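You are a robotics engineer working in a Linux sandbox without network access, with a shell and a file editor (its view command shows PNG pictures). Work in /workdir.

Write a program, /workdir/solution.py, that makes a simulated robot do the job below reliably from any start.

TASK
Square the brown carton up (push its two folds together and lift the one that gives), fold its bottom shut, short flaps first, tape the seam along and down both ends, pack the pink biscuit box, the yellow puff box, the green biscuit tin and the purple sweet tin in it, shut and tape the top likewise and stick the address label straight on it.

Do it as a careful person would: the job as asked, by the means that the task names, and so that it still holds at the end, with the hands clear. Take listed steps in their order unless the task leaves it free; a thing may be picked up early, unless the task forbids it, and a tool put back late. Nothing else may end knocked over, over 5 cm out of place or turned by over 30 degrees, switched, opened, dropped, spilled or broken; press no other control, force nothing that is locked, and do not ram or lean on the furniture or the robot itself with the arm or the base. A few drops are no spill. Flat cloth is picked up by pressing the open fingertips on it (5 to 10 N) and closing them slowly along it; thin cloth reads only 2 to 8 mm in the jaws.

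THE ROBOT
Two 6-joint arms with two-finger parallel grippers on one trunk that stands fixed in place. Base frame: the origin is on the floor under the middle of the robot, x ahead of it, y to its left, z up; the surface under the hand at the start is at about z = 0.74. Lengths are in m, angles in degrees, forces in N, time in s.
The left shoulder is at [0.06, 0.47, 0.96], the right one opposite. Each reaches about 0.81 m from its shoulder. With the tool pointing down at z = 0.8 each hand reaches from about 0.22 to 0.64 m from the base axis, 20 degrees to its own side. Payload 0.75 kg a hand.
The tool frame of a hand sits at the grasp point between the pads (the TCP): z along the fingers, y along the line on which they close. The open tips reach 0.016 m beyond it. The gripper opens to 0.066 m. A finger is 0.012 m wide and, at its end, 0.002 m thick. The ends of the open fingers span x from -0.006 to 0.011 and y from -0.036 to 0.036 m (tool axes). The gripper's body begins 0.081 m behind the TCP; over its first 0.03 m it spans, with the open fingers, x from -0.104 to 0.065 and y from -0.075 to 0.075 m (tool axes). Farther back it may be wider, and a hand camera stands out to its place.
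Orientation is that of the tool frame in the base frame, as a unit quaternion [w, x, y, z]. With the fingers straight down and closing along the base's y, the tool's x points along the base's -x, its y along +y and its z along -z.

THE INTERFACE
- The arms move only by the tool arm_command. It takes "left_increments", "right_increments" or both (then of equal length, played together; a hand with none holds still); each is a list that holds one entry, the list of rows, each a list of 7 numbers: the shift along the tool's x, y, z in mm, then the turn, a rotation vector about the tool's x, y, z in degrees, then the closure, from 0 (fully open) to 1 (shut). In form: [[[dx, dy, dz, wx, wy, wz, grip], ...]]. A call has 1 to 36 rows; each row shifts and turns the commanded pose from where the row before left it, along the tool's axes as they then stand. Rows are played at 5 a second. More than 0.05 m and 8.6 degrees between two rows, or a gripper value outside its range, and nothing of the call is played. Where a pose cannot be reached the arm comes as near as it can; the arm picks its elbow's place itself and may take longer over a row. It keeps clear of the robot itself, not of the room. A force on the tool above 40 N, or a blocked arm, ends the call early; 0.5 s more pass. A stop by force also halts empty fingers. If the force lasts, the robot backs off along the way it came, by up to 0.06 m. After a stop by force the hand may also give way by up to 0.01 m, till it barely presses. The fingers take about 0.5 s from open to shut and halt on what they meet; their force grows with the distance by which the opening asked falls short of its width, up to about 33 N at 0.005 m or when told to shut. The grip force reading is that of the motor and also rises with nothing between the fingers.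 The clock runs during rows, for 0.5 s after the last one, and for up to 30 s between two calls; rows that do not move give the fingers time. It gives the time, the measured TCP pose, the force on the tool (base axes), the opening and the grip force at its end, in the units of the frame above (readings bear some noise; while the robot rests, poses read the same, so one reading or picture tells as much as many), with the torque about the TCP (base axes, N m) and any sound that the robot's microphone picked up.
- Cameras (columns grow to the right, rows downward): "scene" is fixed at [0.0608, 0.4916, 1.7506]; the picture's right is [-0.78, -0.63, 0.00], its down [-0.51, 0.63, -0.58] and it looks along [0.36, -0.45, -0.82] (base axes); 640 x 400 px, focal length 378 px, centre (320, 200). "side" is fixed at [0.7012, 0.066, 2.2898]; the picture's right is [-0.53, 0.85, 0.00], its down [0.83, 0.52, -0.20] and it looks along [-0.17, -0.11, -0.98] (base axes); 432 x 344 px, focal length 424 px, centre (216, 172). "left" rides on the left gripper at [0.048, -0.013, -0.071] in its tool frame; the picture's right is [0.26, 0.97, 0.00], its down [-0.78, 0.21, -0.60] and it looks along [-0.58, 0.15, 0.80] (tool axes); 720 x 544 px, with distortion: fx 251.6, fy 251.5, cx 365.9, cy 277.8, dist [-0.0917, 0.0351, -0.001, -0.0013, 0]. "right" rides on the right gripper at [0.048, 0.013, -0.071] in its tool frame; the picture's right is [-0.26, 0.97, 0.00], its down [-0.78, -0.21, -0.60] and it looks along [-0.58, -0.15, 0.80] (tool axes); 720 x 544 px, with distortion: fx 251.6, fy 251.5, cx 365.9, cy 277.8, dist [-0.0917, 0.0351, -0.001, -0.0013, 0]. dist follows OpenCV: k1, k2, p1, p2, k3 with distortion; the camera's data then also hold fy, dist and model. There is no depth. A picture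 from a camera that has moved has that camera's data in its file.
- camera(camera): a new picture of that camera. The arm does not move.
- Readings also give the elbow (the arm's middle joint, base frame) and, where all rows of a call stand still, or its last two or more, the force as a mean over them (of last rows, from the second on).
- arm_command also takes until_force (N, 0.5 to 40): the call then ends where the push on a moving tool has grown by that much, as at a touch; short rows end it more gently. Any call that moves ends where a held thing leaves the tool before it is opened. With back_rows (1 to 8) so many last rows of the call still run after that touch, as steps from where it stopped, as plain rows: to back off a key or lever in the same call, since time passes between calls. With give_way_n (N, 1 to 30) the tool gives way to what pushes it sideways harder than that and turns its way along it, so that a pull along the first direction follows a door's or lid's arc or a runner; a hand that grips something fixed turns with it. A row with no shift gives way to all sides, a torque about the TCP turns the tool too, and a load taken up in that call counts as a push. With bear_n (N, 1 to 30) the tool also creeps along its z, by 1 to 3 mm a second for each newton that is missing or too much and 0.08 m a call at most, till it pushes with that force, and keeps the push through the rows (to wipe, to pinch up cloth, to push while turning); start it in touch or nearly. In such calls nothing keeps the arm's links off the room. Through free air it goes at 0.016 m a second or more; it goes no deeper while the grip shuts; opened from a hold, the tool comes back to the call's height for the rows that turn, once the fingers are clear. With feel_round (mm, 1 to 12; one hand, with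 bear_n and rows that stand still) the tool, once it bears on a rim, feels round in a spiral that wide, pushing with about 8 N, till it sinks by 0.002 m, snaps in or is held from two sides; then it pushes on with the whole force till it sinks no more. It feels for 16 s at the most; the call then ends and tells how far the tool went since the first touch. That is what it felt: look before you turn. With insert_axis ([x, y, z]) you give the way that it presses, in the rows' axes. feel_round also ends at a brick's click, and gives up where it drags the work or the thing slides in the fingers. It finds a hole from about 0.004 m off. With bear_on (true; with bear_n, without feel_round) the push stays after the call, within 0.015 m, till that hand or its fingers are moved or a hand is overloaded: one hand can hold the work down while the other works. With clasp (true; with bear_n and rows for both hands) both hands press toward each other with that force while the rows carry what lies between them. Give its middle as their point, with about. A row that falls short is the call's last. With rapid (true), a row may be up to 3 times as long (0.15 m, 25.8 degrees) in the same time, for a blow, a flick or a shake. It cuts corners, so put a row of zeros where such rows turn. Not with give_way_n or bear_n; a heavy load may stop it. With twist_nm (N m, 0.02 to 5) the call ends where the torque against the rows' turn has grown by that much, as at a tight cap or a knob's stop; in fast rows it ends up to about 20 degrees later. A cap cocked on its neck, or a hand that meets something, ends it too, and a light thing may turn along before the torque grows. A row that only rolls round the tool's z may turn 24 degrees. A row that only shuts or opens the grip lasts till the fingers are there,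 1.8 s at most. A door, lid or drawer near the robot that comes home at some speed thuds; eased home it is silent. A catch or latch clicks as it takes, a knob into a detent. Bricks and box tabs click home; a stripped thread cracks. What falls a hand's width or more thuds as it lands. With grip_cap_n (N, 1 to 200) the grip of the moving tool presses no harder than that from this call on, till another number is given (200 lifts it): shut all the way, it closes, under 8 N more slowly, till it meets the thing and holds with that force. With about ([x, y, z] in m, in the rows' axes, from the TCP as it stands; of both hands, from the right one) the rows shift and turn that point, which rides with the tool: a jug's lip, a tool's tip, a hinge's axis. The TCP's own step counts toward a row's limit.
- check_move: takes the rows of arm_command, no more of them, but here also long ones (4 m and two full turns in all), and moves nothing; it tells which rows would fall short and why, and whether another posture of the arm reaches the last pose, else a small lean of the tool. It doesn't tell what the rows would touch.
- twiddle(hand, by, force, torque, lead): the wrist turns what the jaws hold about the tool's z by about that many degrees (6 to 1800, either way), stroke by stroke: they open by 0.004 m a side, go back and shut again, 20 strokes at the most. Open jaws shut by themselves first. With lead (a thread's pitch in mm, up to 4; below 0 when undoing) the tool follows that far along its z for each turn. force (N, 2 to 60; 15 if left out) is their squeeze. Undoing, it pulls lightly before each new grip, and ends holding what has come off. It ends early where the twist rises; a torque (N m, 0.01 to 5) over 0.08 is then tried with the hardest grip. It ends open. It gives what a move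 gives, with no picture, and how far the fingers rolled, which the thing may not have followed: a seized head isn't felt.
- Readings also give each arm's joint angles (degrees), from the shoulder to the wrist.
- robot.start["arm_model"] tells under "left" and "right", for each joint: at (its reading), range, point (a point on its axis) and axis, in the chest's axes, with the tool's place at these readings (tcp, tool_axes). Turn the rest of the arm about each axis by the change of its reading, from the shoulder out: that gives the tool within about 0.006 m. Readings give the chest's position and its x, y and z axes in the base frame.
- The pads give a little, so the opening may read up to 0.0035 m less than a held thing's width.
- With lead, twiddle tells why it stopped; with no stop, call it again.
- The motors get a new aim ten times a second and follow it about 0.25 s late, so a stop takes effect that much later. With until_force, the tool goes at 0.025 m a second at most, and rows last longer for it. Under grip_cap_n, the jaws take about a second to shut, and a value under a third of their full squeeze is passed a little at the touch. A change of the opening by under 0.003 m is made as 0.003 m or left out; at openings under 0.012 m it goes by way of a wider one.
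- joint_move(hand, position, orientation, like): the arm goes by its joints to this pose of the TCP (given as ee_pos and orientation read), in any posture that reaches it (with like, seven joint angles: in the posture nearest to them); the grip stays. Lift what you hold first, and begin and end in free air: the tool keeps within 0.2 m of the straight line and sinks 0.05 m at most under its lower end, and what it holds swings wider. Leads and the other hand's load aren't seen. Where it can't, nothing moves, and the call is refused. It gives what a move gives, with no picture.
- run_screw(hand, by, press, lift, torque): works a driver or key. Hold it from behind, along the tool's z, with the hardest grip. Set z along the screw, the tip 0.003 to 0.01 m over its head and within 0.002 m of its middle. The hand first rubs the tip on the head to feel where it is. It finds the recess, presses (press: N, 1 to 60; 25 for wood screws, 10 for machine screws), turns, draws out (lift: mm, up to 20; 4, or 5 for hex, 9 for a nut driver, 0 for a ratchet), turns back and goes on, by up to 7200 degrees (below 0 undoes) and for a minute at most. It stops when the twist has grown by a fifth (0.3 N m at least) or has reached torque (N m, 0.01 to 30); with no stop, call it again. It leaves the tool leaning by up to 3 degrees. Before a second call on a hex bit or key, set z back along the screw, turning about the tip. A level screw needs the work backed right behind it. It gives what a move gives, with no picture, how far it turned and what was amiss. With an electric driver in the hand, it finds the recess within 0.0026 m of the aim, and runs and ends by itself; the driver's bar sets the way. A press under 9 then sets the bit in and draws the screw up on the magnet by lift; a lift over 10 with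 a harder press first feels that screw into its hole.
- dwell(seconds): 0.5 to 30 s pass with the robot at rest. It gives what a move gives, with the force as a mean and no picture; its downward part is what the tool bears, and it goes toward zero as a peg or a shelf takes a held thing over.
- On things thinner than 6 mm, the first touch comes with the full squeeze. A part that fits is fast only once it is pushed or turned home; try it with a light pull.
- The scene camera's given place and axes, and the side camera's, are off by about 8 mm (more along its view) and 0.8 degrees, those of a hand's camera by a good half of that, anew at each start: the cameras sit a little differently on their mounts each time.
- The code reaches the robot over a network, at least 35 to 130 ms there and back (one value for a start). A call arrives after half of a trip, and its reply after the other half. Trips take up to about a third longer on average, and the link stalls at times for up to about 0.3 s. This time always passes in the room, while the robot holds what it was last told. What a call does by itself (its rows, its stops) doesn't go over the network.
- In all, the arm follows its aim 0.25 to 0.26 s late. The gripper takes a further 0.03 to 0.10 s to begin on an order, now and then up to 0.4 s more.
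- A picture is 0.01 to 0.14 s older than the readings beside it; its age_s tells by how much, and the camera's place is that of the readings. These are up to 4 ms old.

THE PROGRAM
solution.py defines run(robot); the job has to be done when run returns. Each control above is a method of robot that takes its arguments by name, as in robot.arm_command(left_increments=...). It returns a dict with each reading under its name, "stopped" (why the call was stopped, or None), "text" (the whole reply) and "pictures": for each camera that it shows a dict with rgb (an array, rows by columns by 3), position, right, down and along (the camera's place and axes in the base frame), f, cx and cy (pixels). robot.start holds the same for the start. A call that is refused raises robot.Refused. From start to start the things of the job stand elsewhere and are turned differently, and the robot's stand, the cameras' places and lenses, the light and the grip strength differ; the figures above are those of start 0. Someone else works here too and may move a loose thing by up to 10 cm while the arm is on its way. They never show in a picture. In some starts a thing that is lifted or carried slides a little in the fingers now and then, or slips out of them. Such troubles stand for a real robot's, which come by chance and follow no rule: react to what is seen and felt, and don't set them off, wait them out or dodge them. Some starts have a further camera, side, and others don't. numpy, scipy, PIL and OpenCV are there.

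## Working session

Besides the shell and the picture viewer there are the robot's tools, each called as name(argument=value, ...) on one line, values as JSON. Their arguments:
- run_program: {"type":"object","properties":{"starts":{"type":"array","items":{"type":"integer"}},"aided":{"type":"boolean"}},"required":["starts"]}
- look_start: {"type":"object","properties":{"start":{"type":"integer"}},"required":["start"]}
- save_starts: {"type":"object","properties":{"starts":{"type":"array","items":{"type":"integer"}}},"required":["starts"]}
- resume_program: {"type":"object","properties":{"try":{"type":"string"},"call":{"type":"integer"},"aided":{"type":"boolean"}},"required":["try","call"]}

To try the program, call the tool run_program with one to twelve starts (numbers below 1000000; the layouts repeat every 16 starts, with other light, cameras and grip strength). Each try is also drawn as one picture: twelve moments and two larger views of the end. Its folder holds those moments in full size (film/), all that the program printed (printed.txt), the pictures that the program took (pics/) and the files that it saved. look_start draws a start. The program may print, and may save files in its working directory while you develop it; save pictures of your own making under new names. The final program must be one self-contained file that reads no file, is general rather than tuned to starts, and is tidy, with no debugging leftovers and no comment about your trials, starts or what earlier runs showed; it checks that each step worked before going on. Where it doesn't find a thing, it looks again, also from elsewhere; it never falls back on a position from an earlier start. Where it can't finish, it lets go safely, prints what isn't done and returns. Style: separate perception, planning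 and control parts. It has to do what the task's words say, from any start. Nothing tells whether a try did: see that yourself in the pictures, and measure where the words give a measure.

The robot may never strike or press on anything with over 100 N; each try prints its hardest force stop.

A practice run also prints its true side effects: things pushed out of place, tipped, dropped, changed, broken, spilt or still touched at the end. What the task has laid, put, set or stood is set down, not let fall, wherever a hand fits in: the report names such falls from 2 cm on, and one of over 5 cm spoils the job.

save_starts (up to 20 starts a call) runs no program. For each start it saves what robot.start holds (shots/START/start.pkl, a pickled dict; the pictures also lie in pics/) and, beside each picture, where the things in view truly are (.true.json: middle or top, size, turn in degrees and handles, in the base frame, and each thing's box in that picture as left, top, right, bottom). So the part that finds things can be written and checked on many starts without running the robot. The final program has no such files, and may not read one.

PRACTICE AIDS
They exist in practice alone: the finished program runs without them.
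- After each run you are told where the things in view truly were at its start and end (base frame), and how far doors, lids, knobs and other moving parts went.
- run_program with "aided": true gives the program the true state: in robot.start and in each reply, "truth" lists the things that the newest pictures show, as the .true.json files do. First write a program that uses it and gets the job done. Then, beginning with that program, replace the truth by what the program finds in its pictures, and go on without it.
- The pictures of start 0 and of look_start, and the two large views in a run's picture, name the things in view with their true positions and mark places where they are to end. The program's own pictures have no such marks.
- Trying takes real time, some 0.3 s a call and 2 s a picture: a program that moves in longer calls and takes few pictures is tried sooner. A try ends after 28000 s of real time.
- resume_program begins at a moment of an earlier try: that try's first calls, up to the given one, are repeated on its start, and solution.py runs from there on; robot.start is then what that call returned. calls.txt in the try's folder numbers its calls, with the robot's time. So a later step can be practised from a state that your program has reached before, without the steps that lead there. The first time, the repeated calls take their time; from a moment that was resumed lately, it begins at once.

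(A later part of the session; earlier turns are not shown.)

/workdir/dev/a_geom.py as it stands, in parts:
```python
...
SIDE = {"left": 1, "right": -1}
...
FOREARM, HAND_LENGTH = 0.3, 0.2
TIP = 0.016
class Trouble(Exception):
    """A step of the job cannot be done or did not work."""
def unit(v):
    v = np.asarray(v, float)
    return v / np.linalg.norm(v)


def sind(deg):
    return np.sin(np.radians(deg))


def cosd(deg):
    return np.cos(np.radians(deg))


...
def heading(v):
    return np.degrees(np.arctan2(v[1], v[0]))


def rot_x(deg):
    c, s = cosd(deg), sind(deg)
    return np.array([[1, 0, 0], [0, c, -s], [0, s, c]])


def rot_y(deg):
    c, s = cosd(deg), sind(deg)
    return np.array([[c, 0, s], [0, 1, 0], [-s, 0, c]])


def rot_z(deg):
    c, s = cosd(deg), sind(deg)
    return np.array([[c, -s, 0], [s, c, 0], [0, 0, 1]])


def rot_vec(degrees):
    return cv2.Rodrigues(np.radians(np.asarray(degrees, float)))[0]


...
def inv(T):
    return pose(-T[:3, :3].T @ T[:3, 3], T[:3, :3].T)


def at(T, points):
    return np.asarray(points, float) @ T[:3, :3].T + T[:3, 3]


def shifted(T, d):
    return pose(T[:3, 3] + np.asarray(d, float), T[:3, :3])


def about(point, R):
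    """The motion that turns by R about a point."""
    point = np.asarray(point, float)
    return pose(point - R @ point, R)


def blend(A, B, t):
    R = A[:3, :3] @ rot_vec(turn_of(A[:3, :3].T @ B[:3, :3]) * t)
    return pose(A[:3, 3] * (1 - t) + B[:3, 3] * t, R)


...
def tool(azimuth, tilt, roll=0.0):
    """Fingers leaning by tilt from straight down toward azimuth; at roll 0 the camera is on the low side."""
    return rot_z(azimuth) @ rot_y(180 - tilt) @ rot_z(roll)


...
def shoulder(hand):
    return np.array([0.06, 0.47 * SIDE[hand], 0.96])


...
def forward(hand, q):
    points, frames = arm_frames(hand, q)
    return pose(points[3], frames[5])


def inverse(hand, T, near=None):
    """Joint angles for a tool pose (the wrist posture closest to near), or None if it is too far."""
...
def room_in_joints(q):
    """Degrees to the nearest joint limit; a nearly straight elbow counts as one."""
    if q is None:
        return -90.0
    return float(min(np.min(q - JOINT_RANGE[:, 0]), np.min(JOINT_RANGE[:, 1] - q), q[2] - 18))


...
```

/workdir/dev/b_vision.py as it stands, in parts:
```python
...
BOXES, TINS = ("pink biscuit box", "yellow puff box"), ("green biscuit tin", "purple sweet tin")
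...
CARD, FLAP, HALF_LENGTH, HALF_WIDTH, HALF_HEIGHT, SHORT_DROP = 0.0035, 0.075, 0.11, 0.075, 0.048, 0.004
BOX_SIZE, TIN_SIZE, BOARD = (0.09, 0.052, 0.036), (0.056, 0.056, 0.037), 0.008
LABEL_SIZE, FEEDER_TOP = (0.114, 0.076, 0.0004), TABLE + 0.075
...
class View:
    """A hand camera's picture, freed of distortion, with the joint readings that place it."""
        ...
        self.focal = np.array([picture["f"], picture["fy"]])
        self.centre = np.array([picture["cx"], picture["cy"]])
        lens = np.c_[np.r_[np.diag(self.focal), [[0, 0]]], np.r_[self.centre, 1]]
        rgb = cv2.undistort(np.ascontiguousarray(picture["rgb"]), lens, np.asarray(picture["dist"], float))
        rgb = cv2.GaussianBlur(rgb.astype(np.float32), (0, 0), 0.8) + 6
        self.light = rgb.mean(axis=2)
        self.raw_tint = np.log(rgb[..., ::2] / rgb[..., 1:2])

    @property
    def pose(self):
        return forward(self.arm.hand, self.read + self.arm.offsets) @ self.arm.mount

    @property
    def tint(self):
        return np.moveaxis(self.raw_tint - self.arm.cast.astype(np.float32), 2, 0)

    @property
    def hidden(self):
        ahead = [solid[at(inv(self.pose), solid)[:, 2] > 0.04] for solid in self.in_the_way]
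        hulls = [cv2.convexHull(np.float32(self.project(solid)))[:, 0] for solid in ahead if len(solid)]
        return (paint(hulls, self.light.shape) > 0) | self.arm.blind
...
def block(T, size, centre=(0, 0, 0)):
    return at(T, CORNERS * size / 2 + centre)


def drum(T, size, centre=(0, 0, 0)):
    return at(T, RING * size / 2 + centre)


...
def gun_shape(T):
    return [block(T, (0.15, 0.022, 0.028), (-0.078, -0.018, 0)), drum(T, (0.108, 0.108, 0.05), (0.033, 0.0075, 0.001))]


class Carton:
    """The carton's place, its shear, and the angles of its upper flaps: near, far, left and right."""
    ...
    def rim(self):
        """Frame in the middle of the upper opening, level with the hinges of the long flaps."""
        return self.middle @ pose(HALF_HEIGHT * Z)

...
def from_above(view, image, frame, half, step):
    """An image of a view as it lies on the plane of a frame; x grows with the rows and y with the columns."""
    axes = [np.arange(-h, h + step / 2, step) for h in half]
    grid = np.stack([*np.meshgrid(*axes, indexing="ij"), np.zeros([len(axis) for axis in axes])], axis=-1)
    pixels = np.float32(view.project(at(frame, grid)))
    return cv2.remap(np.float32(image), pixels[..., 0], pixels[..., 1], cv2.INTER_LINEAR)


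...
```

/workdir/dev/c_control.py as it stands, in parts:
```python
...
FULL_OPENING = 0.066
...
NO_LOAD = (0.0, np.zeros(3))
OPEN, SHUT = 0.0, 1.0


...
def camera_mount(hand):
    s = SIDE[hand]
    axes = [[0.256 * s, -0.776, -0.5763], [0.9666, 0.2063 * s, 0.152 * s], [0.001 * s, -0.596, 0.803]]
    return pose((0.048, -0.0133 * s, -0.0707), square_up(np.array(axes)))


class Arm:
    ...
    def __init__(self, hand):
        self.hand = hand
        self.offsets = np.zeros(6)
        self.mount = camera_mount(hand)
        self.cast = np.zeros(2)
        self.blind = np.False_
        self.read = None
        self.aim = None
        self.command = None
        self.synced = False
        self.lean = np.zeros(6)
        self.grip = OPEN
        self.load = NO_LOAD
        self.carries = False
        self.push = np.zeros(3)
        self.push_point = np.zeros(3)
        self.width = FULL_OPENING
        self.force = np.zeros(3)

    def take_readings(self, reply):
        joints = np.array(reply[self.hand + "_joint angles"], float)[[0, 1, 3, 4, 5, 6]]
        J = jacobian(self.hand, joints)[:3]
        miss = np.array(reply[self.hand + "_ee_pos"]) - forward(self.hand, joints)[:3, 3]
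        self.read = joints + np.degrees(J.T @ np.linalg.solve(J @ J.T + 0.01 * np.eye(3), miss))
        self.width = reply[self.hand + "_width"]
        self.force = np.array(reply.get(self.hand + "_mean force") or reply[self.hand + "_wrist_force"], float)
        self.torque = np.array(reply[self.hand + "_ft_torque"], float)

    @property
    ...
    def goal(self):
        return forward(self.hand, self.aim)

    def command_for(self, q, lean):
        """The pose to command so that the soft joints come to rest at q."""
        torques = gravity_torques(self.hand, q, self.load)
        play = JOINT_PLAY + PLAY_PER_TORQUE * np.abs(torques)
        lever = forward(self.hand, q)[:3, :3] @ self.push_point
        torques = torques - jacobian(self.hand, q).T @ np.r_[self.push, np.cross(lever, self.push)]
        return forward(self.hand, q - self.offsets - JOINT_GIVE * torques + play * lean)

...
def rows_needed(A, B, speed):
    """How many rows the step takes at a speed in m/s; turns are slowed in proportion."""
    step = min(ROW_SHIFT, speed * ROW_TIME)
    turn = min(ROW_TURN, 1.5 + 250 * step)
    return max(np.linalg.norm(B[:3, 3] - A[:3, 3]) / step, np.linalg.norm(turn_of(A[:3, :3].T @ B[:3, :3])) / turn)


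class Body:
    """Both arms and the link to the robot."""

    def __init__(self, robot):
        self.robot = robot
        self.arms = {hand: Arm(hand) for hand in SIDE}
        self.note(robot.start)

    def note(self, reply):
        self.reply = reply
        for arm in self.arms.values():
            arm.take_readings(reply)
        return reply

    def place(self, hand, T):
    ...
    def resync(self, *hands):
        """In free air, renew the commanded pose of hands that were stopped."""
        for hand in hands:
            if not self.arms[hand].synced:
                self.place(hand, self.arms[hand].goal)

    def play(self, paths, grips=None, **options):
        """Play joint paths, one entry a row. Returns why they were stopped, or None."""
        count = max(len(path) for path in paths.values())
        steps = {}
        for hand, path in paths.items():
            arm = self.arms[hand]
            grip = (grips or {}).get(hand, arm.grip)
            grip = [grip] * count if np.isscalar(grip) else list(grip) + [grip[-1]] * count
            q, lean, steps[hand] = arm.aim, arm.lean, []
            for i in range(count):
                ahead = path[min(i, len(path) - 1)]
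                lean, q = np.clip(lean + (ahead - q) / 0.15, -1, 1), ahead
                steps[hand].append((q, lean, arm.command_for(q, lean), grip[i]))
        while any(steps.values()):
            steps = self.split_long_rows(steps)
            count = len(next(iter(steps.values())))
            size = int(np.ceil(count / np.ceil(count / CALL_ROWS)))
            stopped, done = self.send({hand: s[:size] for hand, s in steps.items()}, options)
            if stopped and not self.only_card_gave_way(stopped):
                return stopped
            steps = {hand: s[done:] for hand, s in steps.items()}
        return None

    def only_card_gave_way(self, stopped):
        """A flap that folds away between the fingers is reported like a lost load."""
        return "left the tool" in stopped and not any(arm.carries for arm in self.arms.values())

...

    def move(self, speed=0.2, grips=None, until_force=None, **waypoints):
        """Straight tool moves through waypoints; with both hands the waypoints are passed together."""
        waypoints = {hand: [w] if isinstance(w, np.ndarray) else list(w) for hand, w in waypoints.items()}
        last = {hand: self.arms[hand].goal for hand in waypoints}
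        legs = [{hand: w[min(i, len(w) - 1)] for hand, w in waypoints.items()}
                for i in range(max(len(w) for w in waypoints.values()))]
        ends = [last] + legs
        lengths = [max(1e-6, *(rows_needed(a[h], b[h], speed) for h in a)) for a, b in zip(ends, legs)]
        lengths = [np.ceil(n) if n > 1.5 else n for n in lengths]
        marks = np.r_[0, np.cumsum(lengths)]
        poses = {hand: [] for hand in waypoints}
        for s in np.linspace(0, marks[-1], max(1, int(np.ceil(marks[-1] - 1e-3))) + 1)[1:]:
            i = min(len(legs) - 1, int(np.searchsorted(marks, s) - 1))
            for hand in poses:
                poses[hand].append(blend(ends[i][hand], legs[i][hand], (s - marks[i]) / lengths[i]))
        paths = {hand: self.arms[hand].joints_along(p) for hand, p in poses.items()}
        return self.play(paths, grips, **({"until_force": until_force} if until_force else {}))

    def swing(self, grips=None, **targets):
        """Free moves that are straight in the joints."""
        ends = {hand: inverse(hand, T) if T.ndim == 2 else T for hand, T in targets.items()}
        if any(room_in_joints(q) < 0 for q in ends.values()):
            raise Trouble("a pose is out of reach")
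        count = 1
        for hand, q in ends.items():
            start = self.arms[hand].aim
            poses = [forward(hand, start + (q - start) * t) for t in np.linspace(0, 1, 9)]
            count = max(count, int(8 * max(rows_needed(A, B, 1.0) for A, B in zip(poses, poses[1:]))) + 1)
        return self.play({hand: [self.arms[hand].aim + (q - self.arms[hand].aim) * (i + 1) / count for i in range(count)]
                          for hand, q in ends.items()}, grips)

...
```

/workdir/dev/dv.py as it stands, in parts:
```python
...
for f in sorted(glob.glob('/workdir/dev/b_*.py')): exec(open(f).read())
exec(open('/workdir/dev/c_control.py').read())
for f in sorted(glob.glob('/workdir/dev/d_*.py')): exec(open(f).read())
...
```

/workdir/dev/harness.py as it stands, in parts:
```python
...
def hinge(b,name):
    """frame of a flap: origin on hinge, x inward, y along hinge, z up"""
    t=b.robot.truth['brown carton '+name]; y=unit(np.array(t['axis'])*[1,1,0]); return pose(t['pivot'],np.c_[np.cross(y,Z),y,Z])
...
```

```bash
cd /workdir; python3 - <<'E'
s=open('dev/b_vision.py').read()
s=s.replace("[block(T, (0.15, 0.022, 0.028), (-0.078, -0.018, 0)), drum(T, (0.108, 0.108, 0.05), (0.033, 0.0075, 0.001))]","[block(T, (0.15, 0.022, 0.023), (-0.079, -0.0175, 0)), drum(T, (0.11, 0.11, 0.047), (0.0367, 0.009, 0.002))]")
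s+='''

def tape_cover(view, face, half):
    """For each 2 mm along a strip on a face: 1 if tape lies on it, 0 if it is bare, and nan if it can't be told."""
    red, blue = view.tint
    gold, lit, light = (from_above(view, image, face, (0.06, half), 0.002) for image in (red - blue, view.lit, view.light))
    card = np.r_[0:10, 51:61]
    strip = slice(27, 34)
    clear = (lit[strip].min(axis=0) > 0.5) & (light[strip].max(axis=0) < 235) & (lit[card].mean(axis=0) > 0.3)
    richer = gold[strip].min(axis=0) - np.sum(gold[card] * lit[card], axis=0) / (lit[card].sum(axis=0) + 1e-6)
    return np.where(clear, richer > 0.12, np.nan)
'''
open('dev/b_vision.py','w').write(s)

s=open('dev/c_control.py').read()
s=s.replace('''        self.carries = False
''','''        self.held = NOTHING
''').replace('''OPEN, SHUT = 0.0, 1.0
''','''NOTHING = np.zeros((0, 3))
OPEN, SHUT = 0.0, 1.0
FINGERTIP = np.array((0.0025, 0, 0.017))
''').replace("self.push_point = np.zeros(3)","self.push_point = FINGERTIP").replace('''        self.force = np.zeros(3)

''','''
''',1).replace('''        self.force = np.array(reply.get(self.hand + "_mean force") or reply[self.hand + "_wrist_force"], float)
        self.torque = np.array(reply[self.hand + "_ft_torque"], float)
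''','')
s=s.replace('''        self.note(robot.start)

    def note(self, reply):
        self.reply = reply
        for arm in self.arms.values():
            arm.take_readings(reply)
        return reply
''','''        self.obstacles = {}
        self.heard = ""
        self.note(robot.start)

    def note(self, reply):
        self.heard += "".join(line for line in reply.get("text", "").splitlines() if line.startswith("heard"))
        for arm in self.arms.values():
            arm.take_readings(reply)
        return reply

    def other(self, hand):
        return self.arms["left" if hand == "right" else "right"]

    def views(self, *hands):
        self.play({hand: [self.arms[hand].aim] for hand in hands})
        return [View(self.robot.camera(camera=hand)["pictures"][hand], self.arms[hand],
                     [at(self.other(hand).pose, HAND_OUTLINE)]) for hand in hands]
''')
s=s.replace('''        """Play joint paths, one entry a row. Returns why they were stopped, or None."""''','''        """Play joint paths, one entry a row."""''')
s=s.replace('''                return stopped
            steps = {hand: s[done:] for hand, s in steps.items()}
        return None
''','''                raise Trouble(stopped)
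            steps = {hand: s[done:] for hand, s in steps.items()}
''').replace("not any(arm.carries for arm","not any(len(arm.held) for arm")
s=s.replace("def move(self, speed=0.2, grips=None, until_force=None, **waypoints):","def move(self, speed, grips=None, **waypoints):")
s=s.replace('''        return self.play(paths, grips, **({"until_force": until_force} if until_force else {}))''','''        self.play(paths, grips)''')
i=s.index('    def swing(')
s=s[:i]+'''    def swing(self, grips=None, **routes):
        """Free moves through joint waypoints."""
        paths = {hand: joint_rows(hand, [self.arms[hand].aim, *route]) for hand, route in routes.items()}
        self.play(paths, grips)

    def travel(self, grips=None, **targets):
        """Go round all obstacles to joint angles, or to the first of some poses that are to be passed next."""
        self.resync(*targets)
        now = {hand: arm.aim for hand, arm in self.arms.items()}
        routes = {}
        for hand, target in targets.items():
            arm, other = self.arms[hand], self.other(hand)
            end = posture_for(hand, target, arm.aim) if isinstance(target, list) else target
            obstacles = [*self.obstacles.values(), Obstacle(forward(other.hand, now[other.hand]), other.outline)]
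            routes[hand] = find_route(hand, arm.outline, arm.aim, end, obstacles)
            now[hand] = end
        if len(routes) == 2 and pass_freely({hand: [self.arms[hand].aim, *route] for hand, route in routes.items()}):
            return self.swing(grips, **routes)
        for hand, route in routes.items():
            self.swing(grips, **{hand: route})

    def approach(self, speed, grips=None, **ways):
        """Travel to the first pose of each way and move through the second; the rest only choose the posture."""
        self.travel(grips, **ways)
        self.move(speed, **{hand: way[1] for hand, way in ways.items()})

    def press(self, **forces):
        """Set the force with which hands bear on what they touch in the next moves."""
        for hand, force in forces.items():
            self.arms[hand].push = np.zeros(3) + force

    def hold(self, rows=1, cap=None, **grips):
        """Stand still and work the fingers."""
        self.play({hand: [self.arms[hand].aim] * rows for hand in grips}, grips, **({"grip_cap_n": cap} if cap else {}))

    def feel_down(self, *hands):
        """Lower hands step by step till they meet a surface. Returns how far each has sunk."""
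        start = {hand: self.arms[hand].goal[2, 3] for hand in hands}
        moving = list(hands)
        for _ in range(9):
            before = {hand: self.arms[hand].pose[2, 3] for hand in moving}
            self.move(0.02, **{hand: shifted(self.arms[hand].goal, -0.0025 * Z) for hand in moving})
            moving = [hand for hand in moving if before[hand] - self.arms[hand].pose[2, 3] > 0.0011]
            if not moving:
                return {hand: start[hand] - self.arms[hand].pose[2, 3] for hand in hands}
        raise Trouble("the fingertips meet nothing")
'''
s=s.replace('''    def command_for(''','''    @property
    def outline(self):
        return np.vstack([HAND_OUTLINE, self.held])

    def command_for(''')
s=s.replace('''class Body:''','''def joint_rows(hand, route):
    rows = []
    for start, end in zip(route, route[1:]):
        poses = [forward(hand, q) for q in np.linspace(start, end, 9)]
        count = int(8 * max(rows_needed(A, B, 1.0) for A, B in zip(poses, poses[1:]))) + 1
        rows += list(np.linspace(start, end, count + 1)[1:])
    return rows


class Body:''')
open('dev/c_control.py','w').write(s)
E
git -C /workdir status >/dev/null 2>&1; mv dev/d_task.py dev/old_d_task.txt
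cat > dev/b_zplan.py <<'E'


# ======================================================================
# Planning: free routes
# ======================================================================

PARK = np.array([20, 0, 100, 0, 80, 20.0])
LOW_THINGS = FEEDER_TOP
CLEARANCE = 0.025
HAND_OUTLINE = np.array([(x, side * y, z) for side in (1, -1) for x, y, z in (
    (0.003, 0.012, 0.017), (0.003, 0.036, 0.017), (0.003, 0.05, -0.035), (0, 0.075, -0.081), (0, 0.075, -0.11),
    (0.065, 0.02, -0.07), (0.065, 0.02, -0.1), (-0.06, 0.02, -0.085), (-0.115, 0.02, -0.089), (-0.115, 0.02, -0.15),
    (0.035, 0.035, -0.2), (-0.035, 0.035, -0.2))])


class Obstacle:
    """The box round some points that are given in a frame."""

    def __init__(self, frame, points):
        self.into = inv(frame)
        low, high = np.min(points, axis=0), np.max(points, axis=0)
        self.centre, self.half = (low + high) / 2, (high - low) / 2

    def distance(self, points):
        beyond = np.abs(at(self.into, points) - self.centre) - self.half
        return np.min(np.linalg.norm(np.maximum(beyond, 0), axis=-1) + np.minimum(beyond.max(axis=-1), 0), axis=-1)


def posture_for(hand, poses, present):
    """Joint angles for the first pose from which the others can be passed with room to spare."""
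    def merit(start):
        q, room = start, room_in_joints(start)
        for A, B in zip(poses, poses[1:]):
            for t in np.linspace(0.125, 1, 8):
                if room > 0:
                    q, before = inverse(hand, blend(A, B, t), q), q
                    room = min(room, room_in_joints(q), 75 - np.abs(q - before).max() if q is not None else -90)
        return min(room, 10) - np.abs(start - present).sum() / 200, room

    options = [inverse(hand, poses[0], np.array([0, 0, 90, 0, pitch, 0])) for pitch in (999, -999)]
    if options[0] is not None:
        best = max(options, key=merit)
        if merit(best)[1] > 0:
            return best
    raise Trouble(f"the {hand} hand cannot work from {np.round(poses[0][:3, 3], 3)}")


def outline_along(hand, outline, route, count=8):
    joints = np.vstack([route[:1]] + [np.linspace(a, b, count + 1)[1:] for a, b in zip(route, route[1:])])
    return np.array([at(forward(hand, q), outline) for q in joints])


def find_route(hand, outline, start, end, obstacles):
    """Joint waypoints to an end that keep clear of the low things, the trunk and the obstacles."""
    def intrusion(route):
        points = outline_along(hand, outline, route, 24 // (len(route) - 1))
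        wrist = points[:, len(HAND_OUTLINE) // 2 - 2:len(HAND_OUTLINE):len(HAND_OUTLINE) // 2].mean(axis=1)
        gaps = np.array([points[..., 2].min(axis=1) - LOW_THINGS, np.maximum(wrist[:, 0] - 0.17, wrist[:, 2] - 0.93),
                         points[..., 0].min(axis=1) - 0.08] + [obstacle.distance(points) for obstacle in obstacles])
        way = np.r_[0, np.cumsum(np.linalg.norm(np.diff(points[:, 0], axis=0), axis=1))]
        wanted = np.minimum(CLEARANCE, np.minimum(gaps[:, :1] + 0.1 * way, gaps[:, -1:] + 0.1 * (way[-1] - way)) - 0.004)
        return np.sum(np.maximum(wanted - gaps, 0))

    def cost(vias):
        route = np.vstack([start, vias, end])
        inside = intrusion(route) + sum(max(0, 5 - room_in_joints(q)) for q in vias)
        return inside + 1e-4 * np.abs(np.diff(route, axis=0)).max(axis=1).sum(), inside

    if intrusion(np.array([start, end])) == 0:
        return [end]
    chance = np.random.default_rng(0)
    vias = np.linspace(start, end, 4)[1:3]
    least = cost(vias)
    for attempt in range(900):
        spread = np.array([10, 14, 14, 20, 20, 25]) * chance.choice([0.3, 1, 2])
        trial = vias + chance.normal(size=(chance.choice([1, 2]), 6)) * spread * (chance.random((2, 6)) < 0.5)
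        if cost(trial) < least:
            vias, least = trial, cost(trial)
        if least[1] == 0 and attempt > 120:
            break
    if least[1] > 0.02:
        raise Trouble(f"the {hand} hand finds no free way")
    return [*vias, end]


def pass_freely(routes):
    """Whether the hands stay apart however they move along their routes."""
    left, right = (outline_along(hand, HAND_OUTLINE, np.array(routes[hand])).reshape(-1, 3) for hand in SIDE)
    return np.linalg.norm(left[:, None] - right, axis=2).min() > 0.06


# ======================================================================
# Planning: hand poses for the work
# ======================================================================

END_WALL = HALF_LENGTH + CARD
ROLLER_RADIUS = 0.011
ROLLER = pose((0.140, -0.051, 0.001), np.c_[(-cosd(55), -sind(55), 0), (0, 0, 1), (cosd(145), sind(145), 0)])
GUN_GRASP = pose((-0.040, -0.018, 0.001), tool(0, 0, 180))
GUN_NOSE = np.array((0.14, -0.051, -0.029))
GUN_LOAD = (0.42, at(inv(GUN_GRASP), (0.02, 0, 0)))
GUN_OUTLINE = np.vstack([block(inv(GUN_GRASP), (0.03, 0.03, 0.056), ROLLER[:3, 3]),
                         *(solid[::3] for solid in gun_shape(inv(GUN_GRASP)))])


def touch(point, R, contact=(0, 0, 0.017)):
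    """The tool pose that has a point of the hand at a point."""
    return pose(np.asarray(point, float) - R @ contact, R)


def aim_tool(z, x):
    y = unit(np.cross(z, x))
    return np.c_[np.cross(y, unit(z)), y, unit(z)]


def raised(T, height):
    return shifted(T, height * Z)


def within_reach(hand, T, reach=0.578):
    """The pose leant about the fingertips toward the shoulder as far as the arm needs."""
    tip = at(T, (0, 0, TIP))
    axis = unit(np.cross(-T[:3, 2], shoulder(hand) - tip))
    for lean in np.arange(0, 60, 0.5):
        leant = about(tip, rot_vec(axis * lean)) @ T
        if np.linalg.norm(at(leant, (0, 0, -HAND_LENGTH)) - shoulder(hand)) < reach:
            break
    return leant


def viewpoint(hand, target, azimuth, tilt, distance):
    """A pose from which the hand's camera sees a target past the fingers, leant further where the reach asks it."""
    R, eye = tool(azimuth, tilt), camera_mount(hand)[:3, 3]
    T = pose(np.asarray(target) - R @ (eye + distance * unit((-0.17, 0, 1))), R)
    axis = unit(np.cross(-T[:3, 2], shoulder(hand) - target))
    for lean in range(0, 60, 2):
        leant = about(target, rot_vec(axis * lean)) @ T
        if np.linalg.norm(at(leant, (0, 0, -HAND_LENGTH)) - shoulder(hand)) < 0.57:
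            break
    return leant


# In the frame Carton.base, while the carton lies on a long wall:

def on_flat_carton(hand):
    return touch((-0.03, 0.14 * SIDE[hand] - HALF_WIDTH, 0.009), tool(0, 0), FINGERTIP)


def at_low_fold(tilt=20, up=0.0):
    """The left fingertips on the table, as a stop for the fold that stays down."""
    return touch((0, END_WALL, 0.011 * sind(tilt) + up), tool(-90, tilt), (-0.003, 0, 0.017))


def round_rising_fold(angle, up=0.004, opening=0.04, tilt=25):
    """The right hand with one finger beside and one over the fold of a wall that has risen by an angle."""
    fold = np.array([0, -HALF_LENGTH - 2 * HALF_WIDTH * cosd(angle), CARD + 2 * HALF_WIDTH * sind(angle)])
    between = np.array([0, cosd(tilt), sind(tilt)])
    face = np.array([0, -sind(angle), -cosd(angle)]) if angle > 90 - tilt else -between
    height = fold[2] + CARD + up - opening / 2 * between[2]
    middle = np.linalg.solve(np.array([X, Z, face]), (0, height, CARD + (fold + opening / 2 * between) @ face))
    return touch(middle, tool(90, tilt, 90), FINGERTIP)


# In the frame Carton.rim:

def pinching_short_flap(hand, shear):
    s = SIDE[hand]
    R = rot_y(-90).T @ tool(0, 58)
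    return pose((0, s * HALF_LENGTH, 0), rot_z(-shear)) @ pose((0.005, s * 0.002, 0.0315), R)


def on_flap(angle, radius, off=CARD):
    """How far inward and how far up from its hinge a point on a flap's outer face lies."""
    return radius * sind(angle) - off * cosd(angle), radius * cosd(angle) + off * sind(angle)


def over_short_wall(hand, inward, up):
    """Fingers open along the seam, the inner one at a place counted from the short flap's hinge."""
    s, R = SIDE[hand], tool(0, 15)
    inner = (0.0025, -s * (FULL_OPENING / 2 + 0.001), 0.017)
    return touch((0.022, s * (HALF_LENGTH - inward), up - SHORT_DROP), R, inner)


def on_long_flap(hand, angle, radius=0.052, off=CARD):
    """Shut fingertips on the outer face of a long flap; the left hand has the far one."""
    s = SIDE[hand]
    inward, up = on_flap(angle, radius, off)
    return touch((s * (HALF_WIDTH - inward), 0.002 * s, up), rot_y(12 * s) @ tool(-90 * s, 32, 90 - 90 * s))


def inside_long_flap(hand, angle, radius=0.055):
    """Shut fingertips on the inner face of a long flap that leans outward by an angle; the right hand has the far one."""
    s = SIDE[hand]
    inward, up = on_flap(-angle, radius, -0.003)
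    return touch((-s * (HALF_WIDTH - inward), 0.002 * s, up), rot_y(-10 * (hand == "right")) @ tool(-90 * s, 35, 0))


def astride_seam(up):
    return touch((0, 0.045, up), tool(-90, 42), (0.008, 0, 0.017))


def beside_seam(up):
    return touch((0.058, 0.055, up), aim_tool((-0.55, -0.35, -0.76), -X))


def with_roller(along, up, pitch):
    """The hand's pose for a place of the gun's roller over the seam."""
    return pose((0, along, up), rot_z(90) @ rot_y(pitch)) @ inv(ROLLER) @ GUN_GRASP


def on_end_wall(hand, height, rise, roll, swing=0.0, off=0.0):
    """Shut fingertips on an end wall, the hand rising from them at an angle and rolled about the wall's normal."""
    s = SIDE[hand]
    R = rot_z(swing) @ rot_x(s * rise) @ rot_y(roll) @ tool(-90 * s, 90)
    return touch((0, s * (END_WALL + off + 0.002), height), R, FINGERTIP)


def laying_label(along, up, across=-0.031):
    return touch((across, along, up), tool(90, 62, 90), FINGERTIP)


def on_label(along, up, across=-0.031):
    return touch((across, along, up), tool(-90, 35), (0.008, 0, 0.017))


# In the frames of the other things:

def pinching_label(along, up, tilt=55):
    return touch((along, 0, up), tool(0, tilt, 90), FINGERTIP)


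def gripping_goods(name):
    return touch((0, 0, -0.016), tool(0, 12 * (name != TINS[1])), FINGERTIP)


def place_in_carton(name):
    """Where a thing's top is to end, in the frame Carton.rim: boxes side by side, and a tin on each."""
    side = 1 if name in (BOXES[0], TINS[0]) else -1
    floor = 0.009 - 2 * HALF_HEIGHT - 0.0025 + 0.0005
    if name in BOXES:
        return pose((side * 0.032, 0, floor + BOX_SIZE[2] + 0.006), rot_y(-11 * side) @ rot_z(-90))
    return pose((side * 0.032, 0, floor + BOX_SIZE[2] + TIN_SIZE[2] + 0.005), rot_x(-5))


def gun_raising(lying):
    """Hand poses that stand the gun up while its nose stays on the table."""
    nose = at(lying, GUN_NOSE)
    upright = pose(nose, rot_z(heading(lying[:3, 0]) / 2 + 145)) @ inv(ROLLER)
    poses = []
    for t in np.linspace(0.06, 1, 13):
        R = blend(lying, upright, t)[:3, :3]
        poses.append(touch(nose + Z * 0.013 * np.sqrt(max(0, 1 - R[2, 2] ** 2)), R, GUN_NOSE) @ GUN_GRASP)
    return poses
E
python3 - <<'E'
exec(open('/workdir/dev/dv.py').read())
print(tool(90,25,90)[:,0])
c=Carton('lying',0.45,-0.03,0,9); K0=pose(c.middle[:3,3],np.c_[Y,Z,X]); th=81
def G(h,th): return pose((SIDE[h]*0.11,0,0),rot_z(90-th))@pose((SIDE[h]*0.002,0.005,-0.1195+0.04),np.c_[Y,Z,X].T@tool(0,58))
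for h in SIDE: print(np.abs(K0@G(h,th)-c.rim@pinching_short_flap(h,9)).max())
print(K0@G('left',th)); print(c.rim@pinching_short_flap('left',9))
E
```

```text
[-1.  0. -0.]
9.578848344392363e-18
9.578848344392363e-18
[[-0.53   0.     0.848  0.371]
 [ 0.133  0.988  0.083  0.081]
 [-0.838  0.156 -0.523  0.823]
 [ 0.     0.     0.     1.   ]]
[[-0.53   0.     0.848  0.371]
 [ 0.133  0.988  0.083  0.081]
 [-0.838  0.156 -0.523  0.823]
 [ 0.     0.     0.     1.   ]]
```

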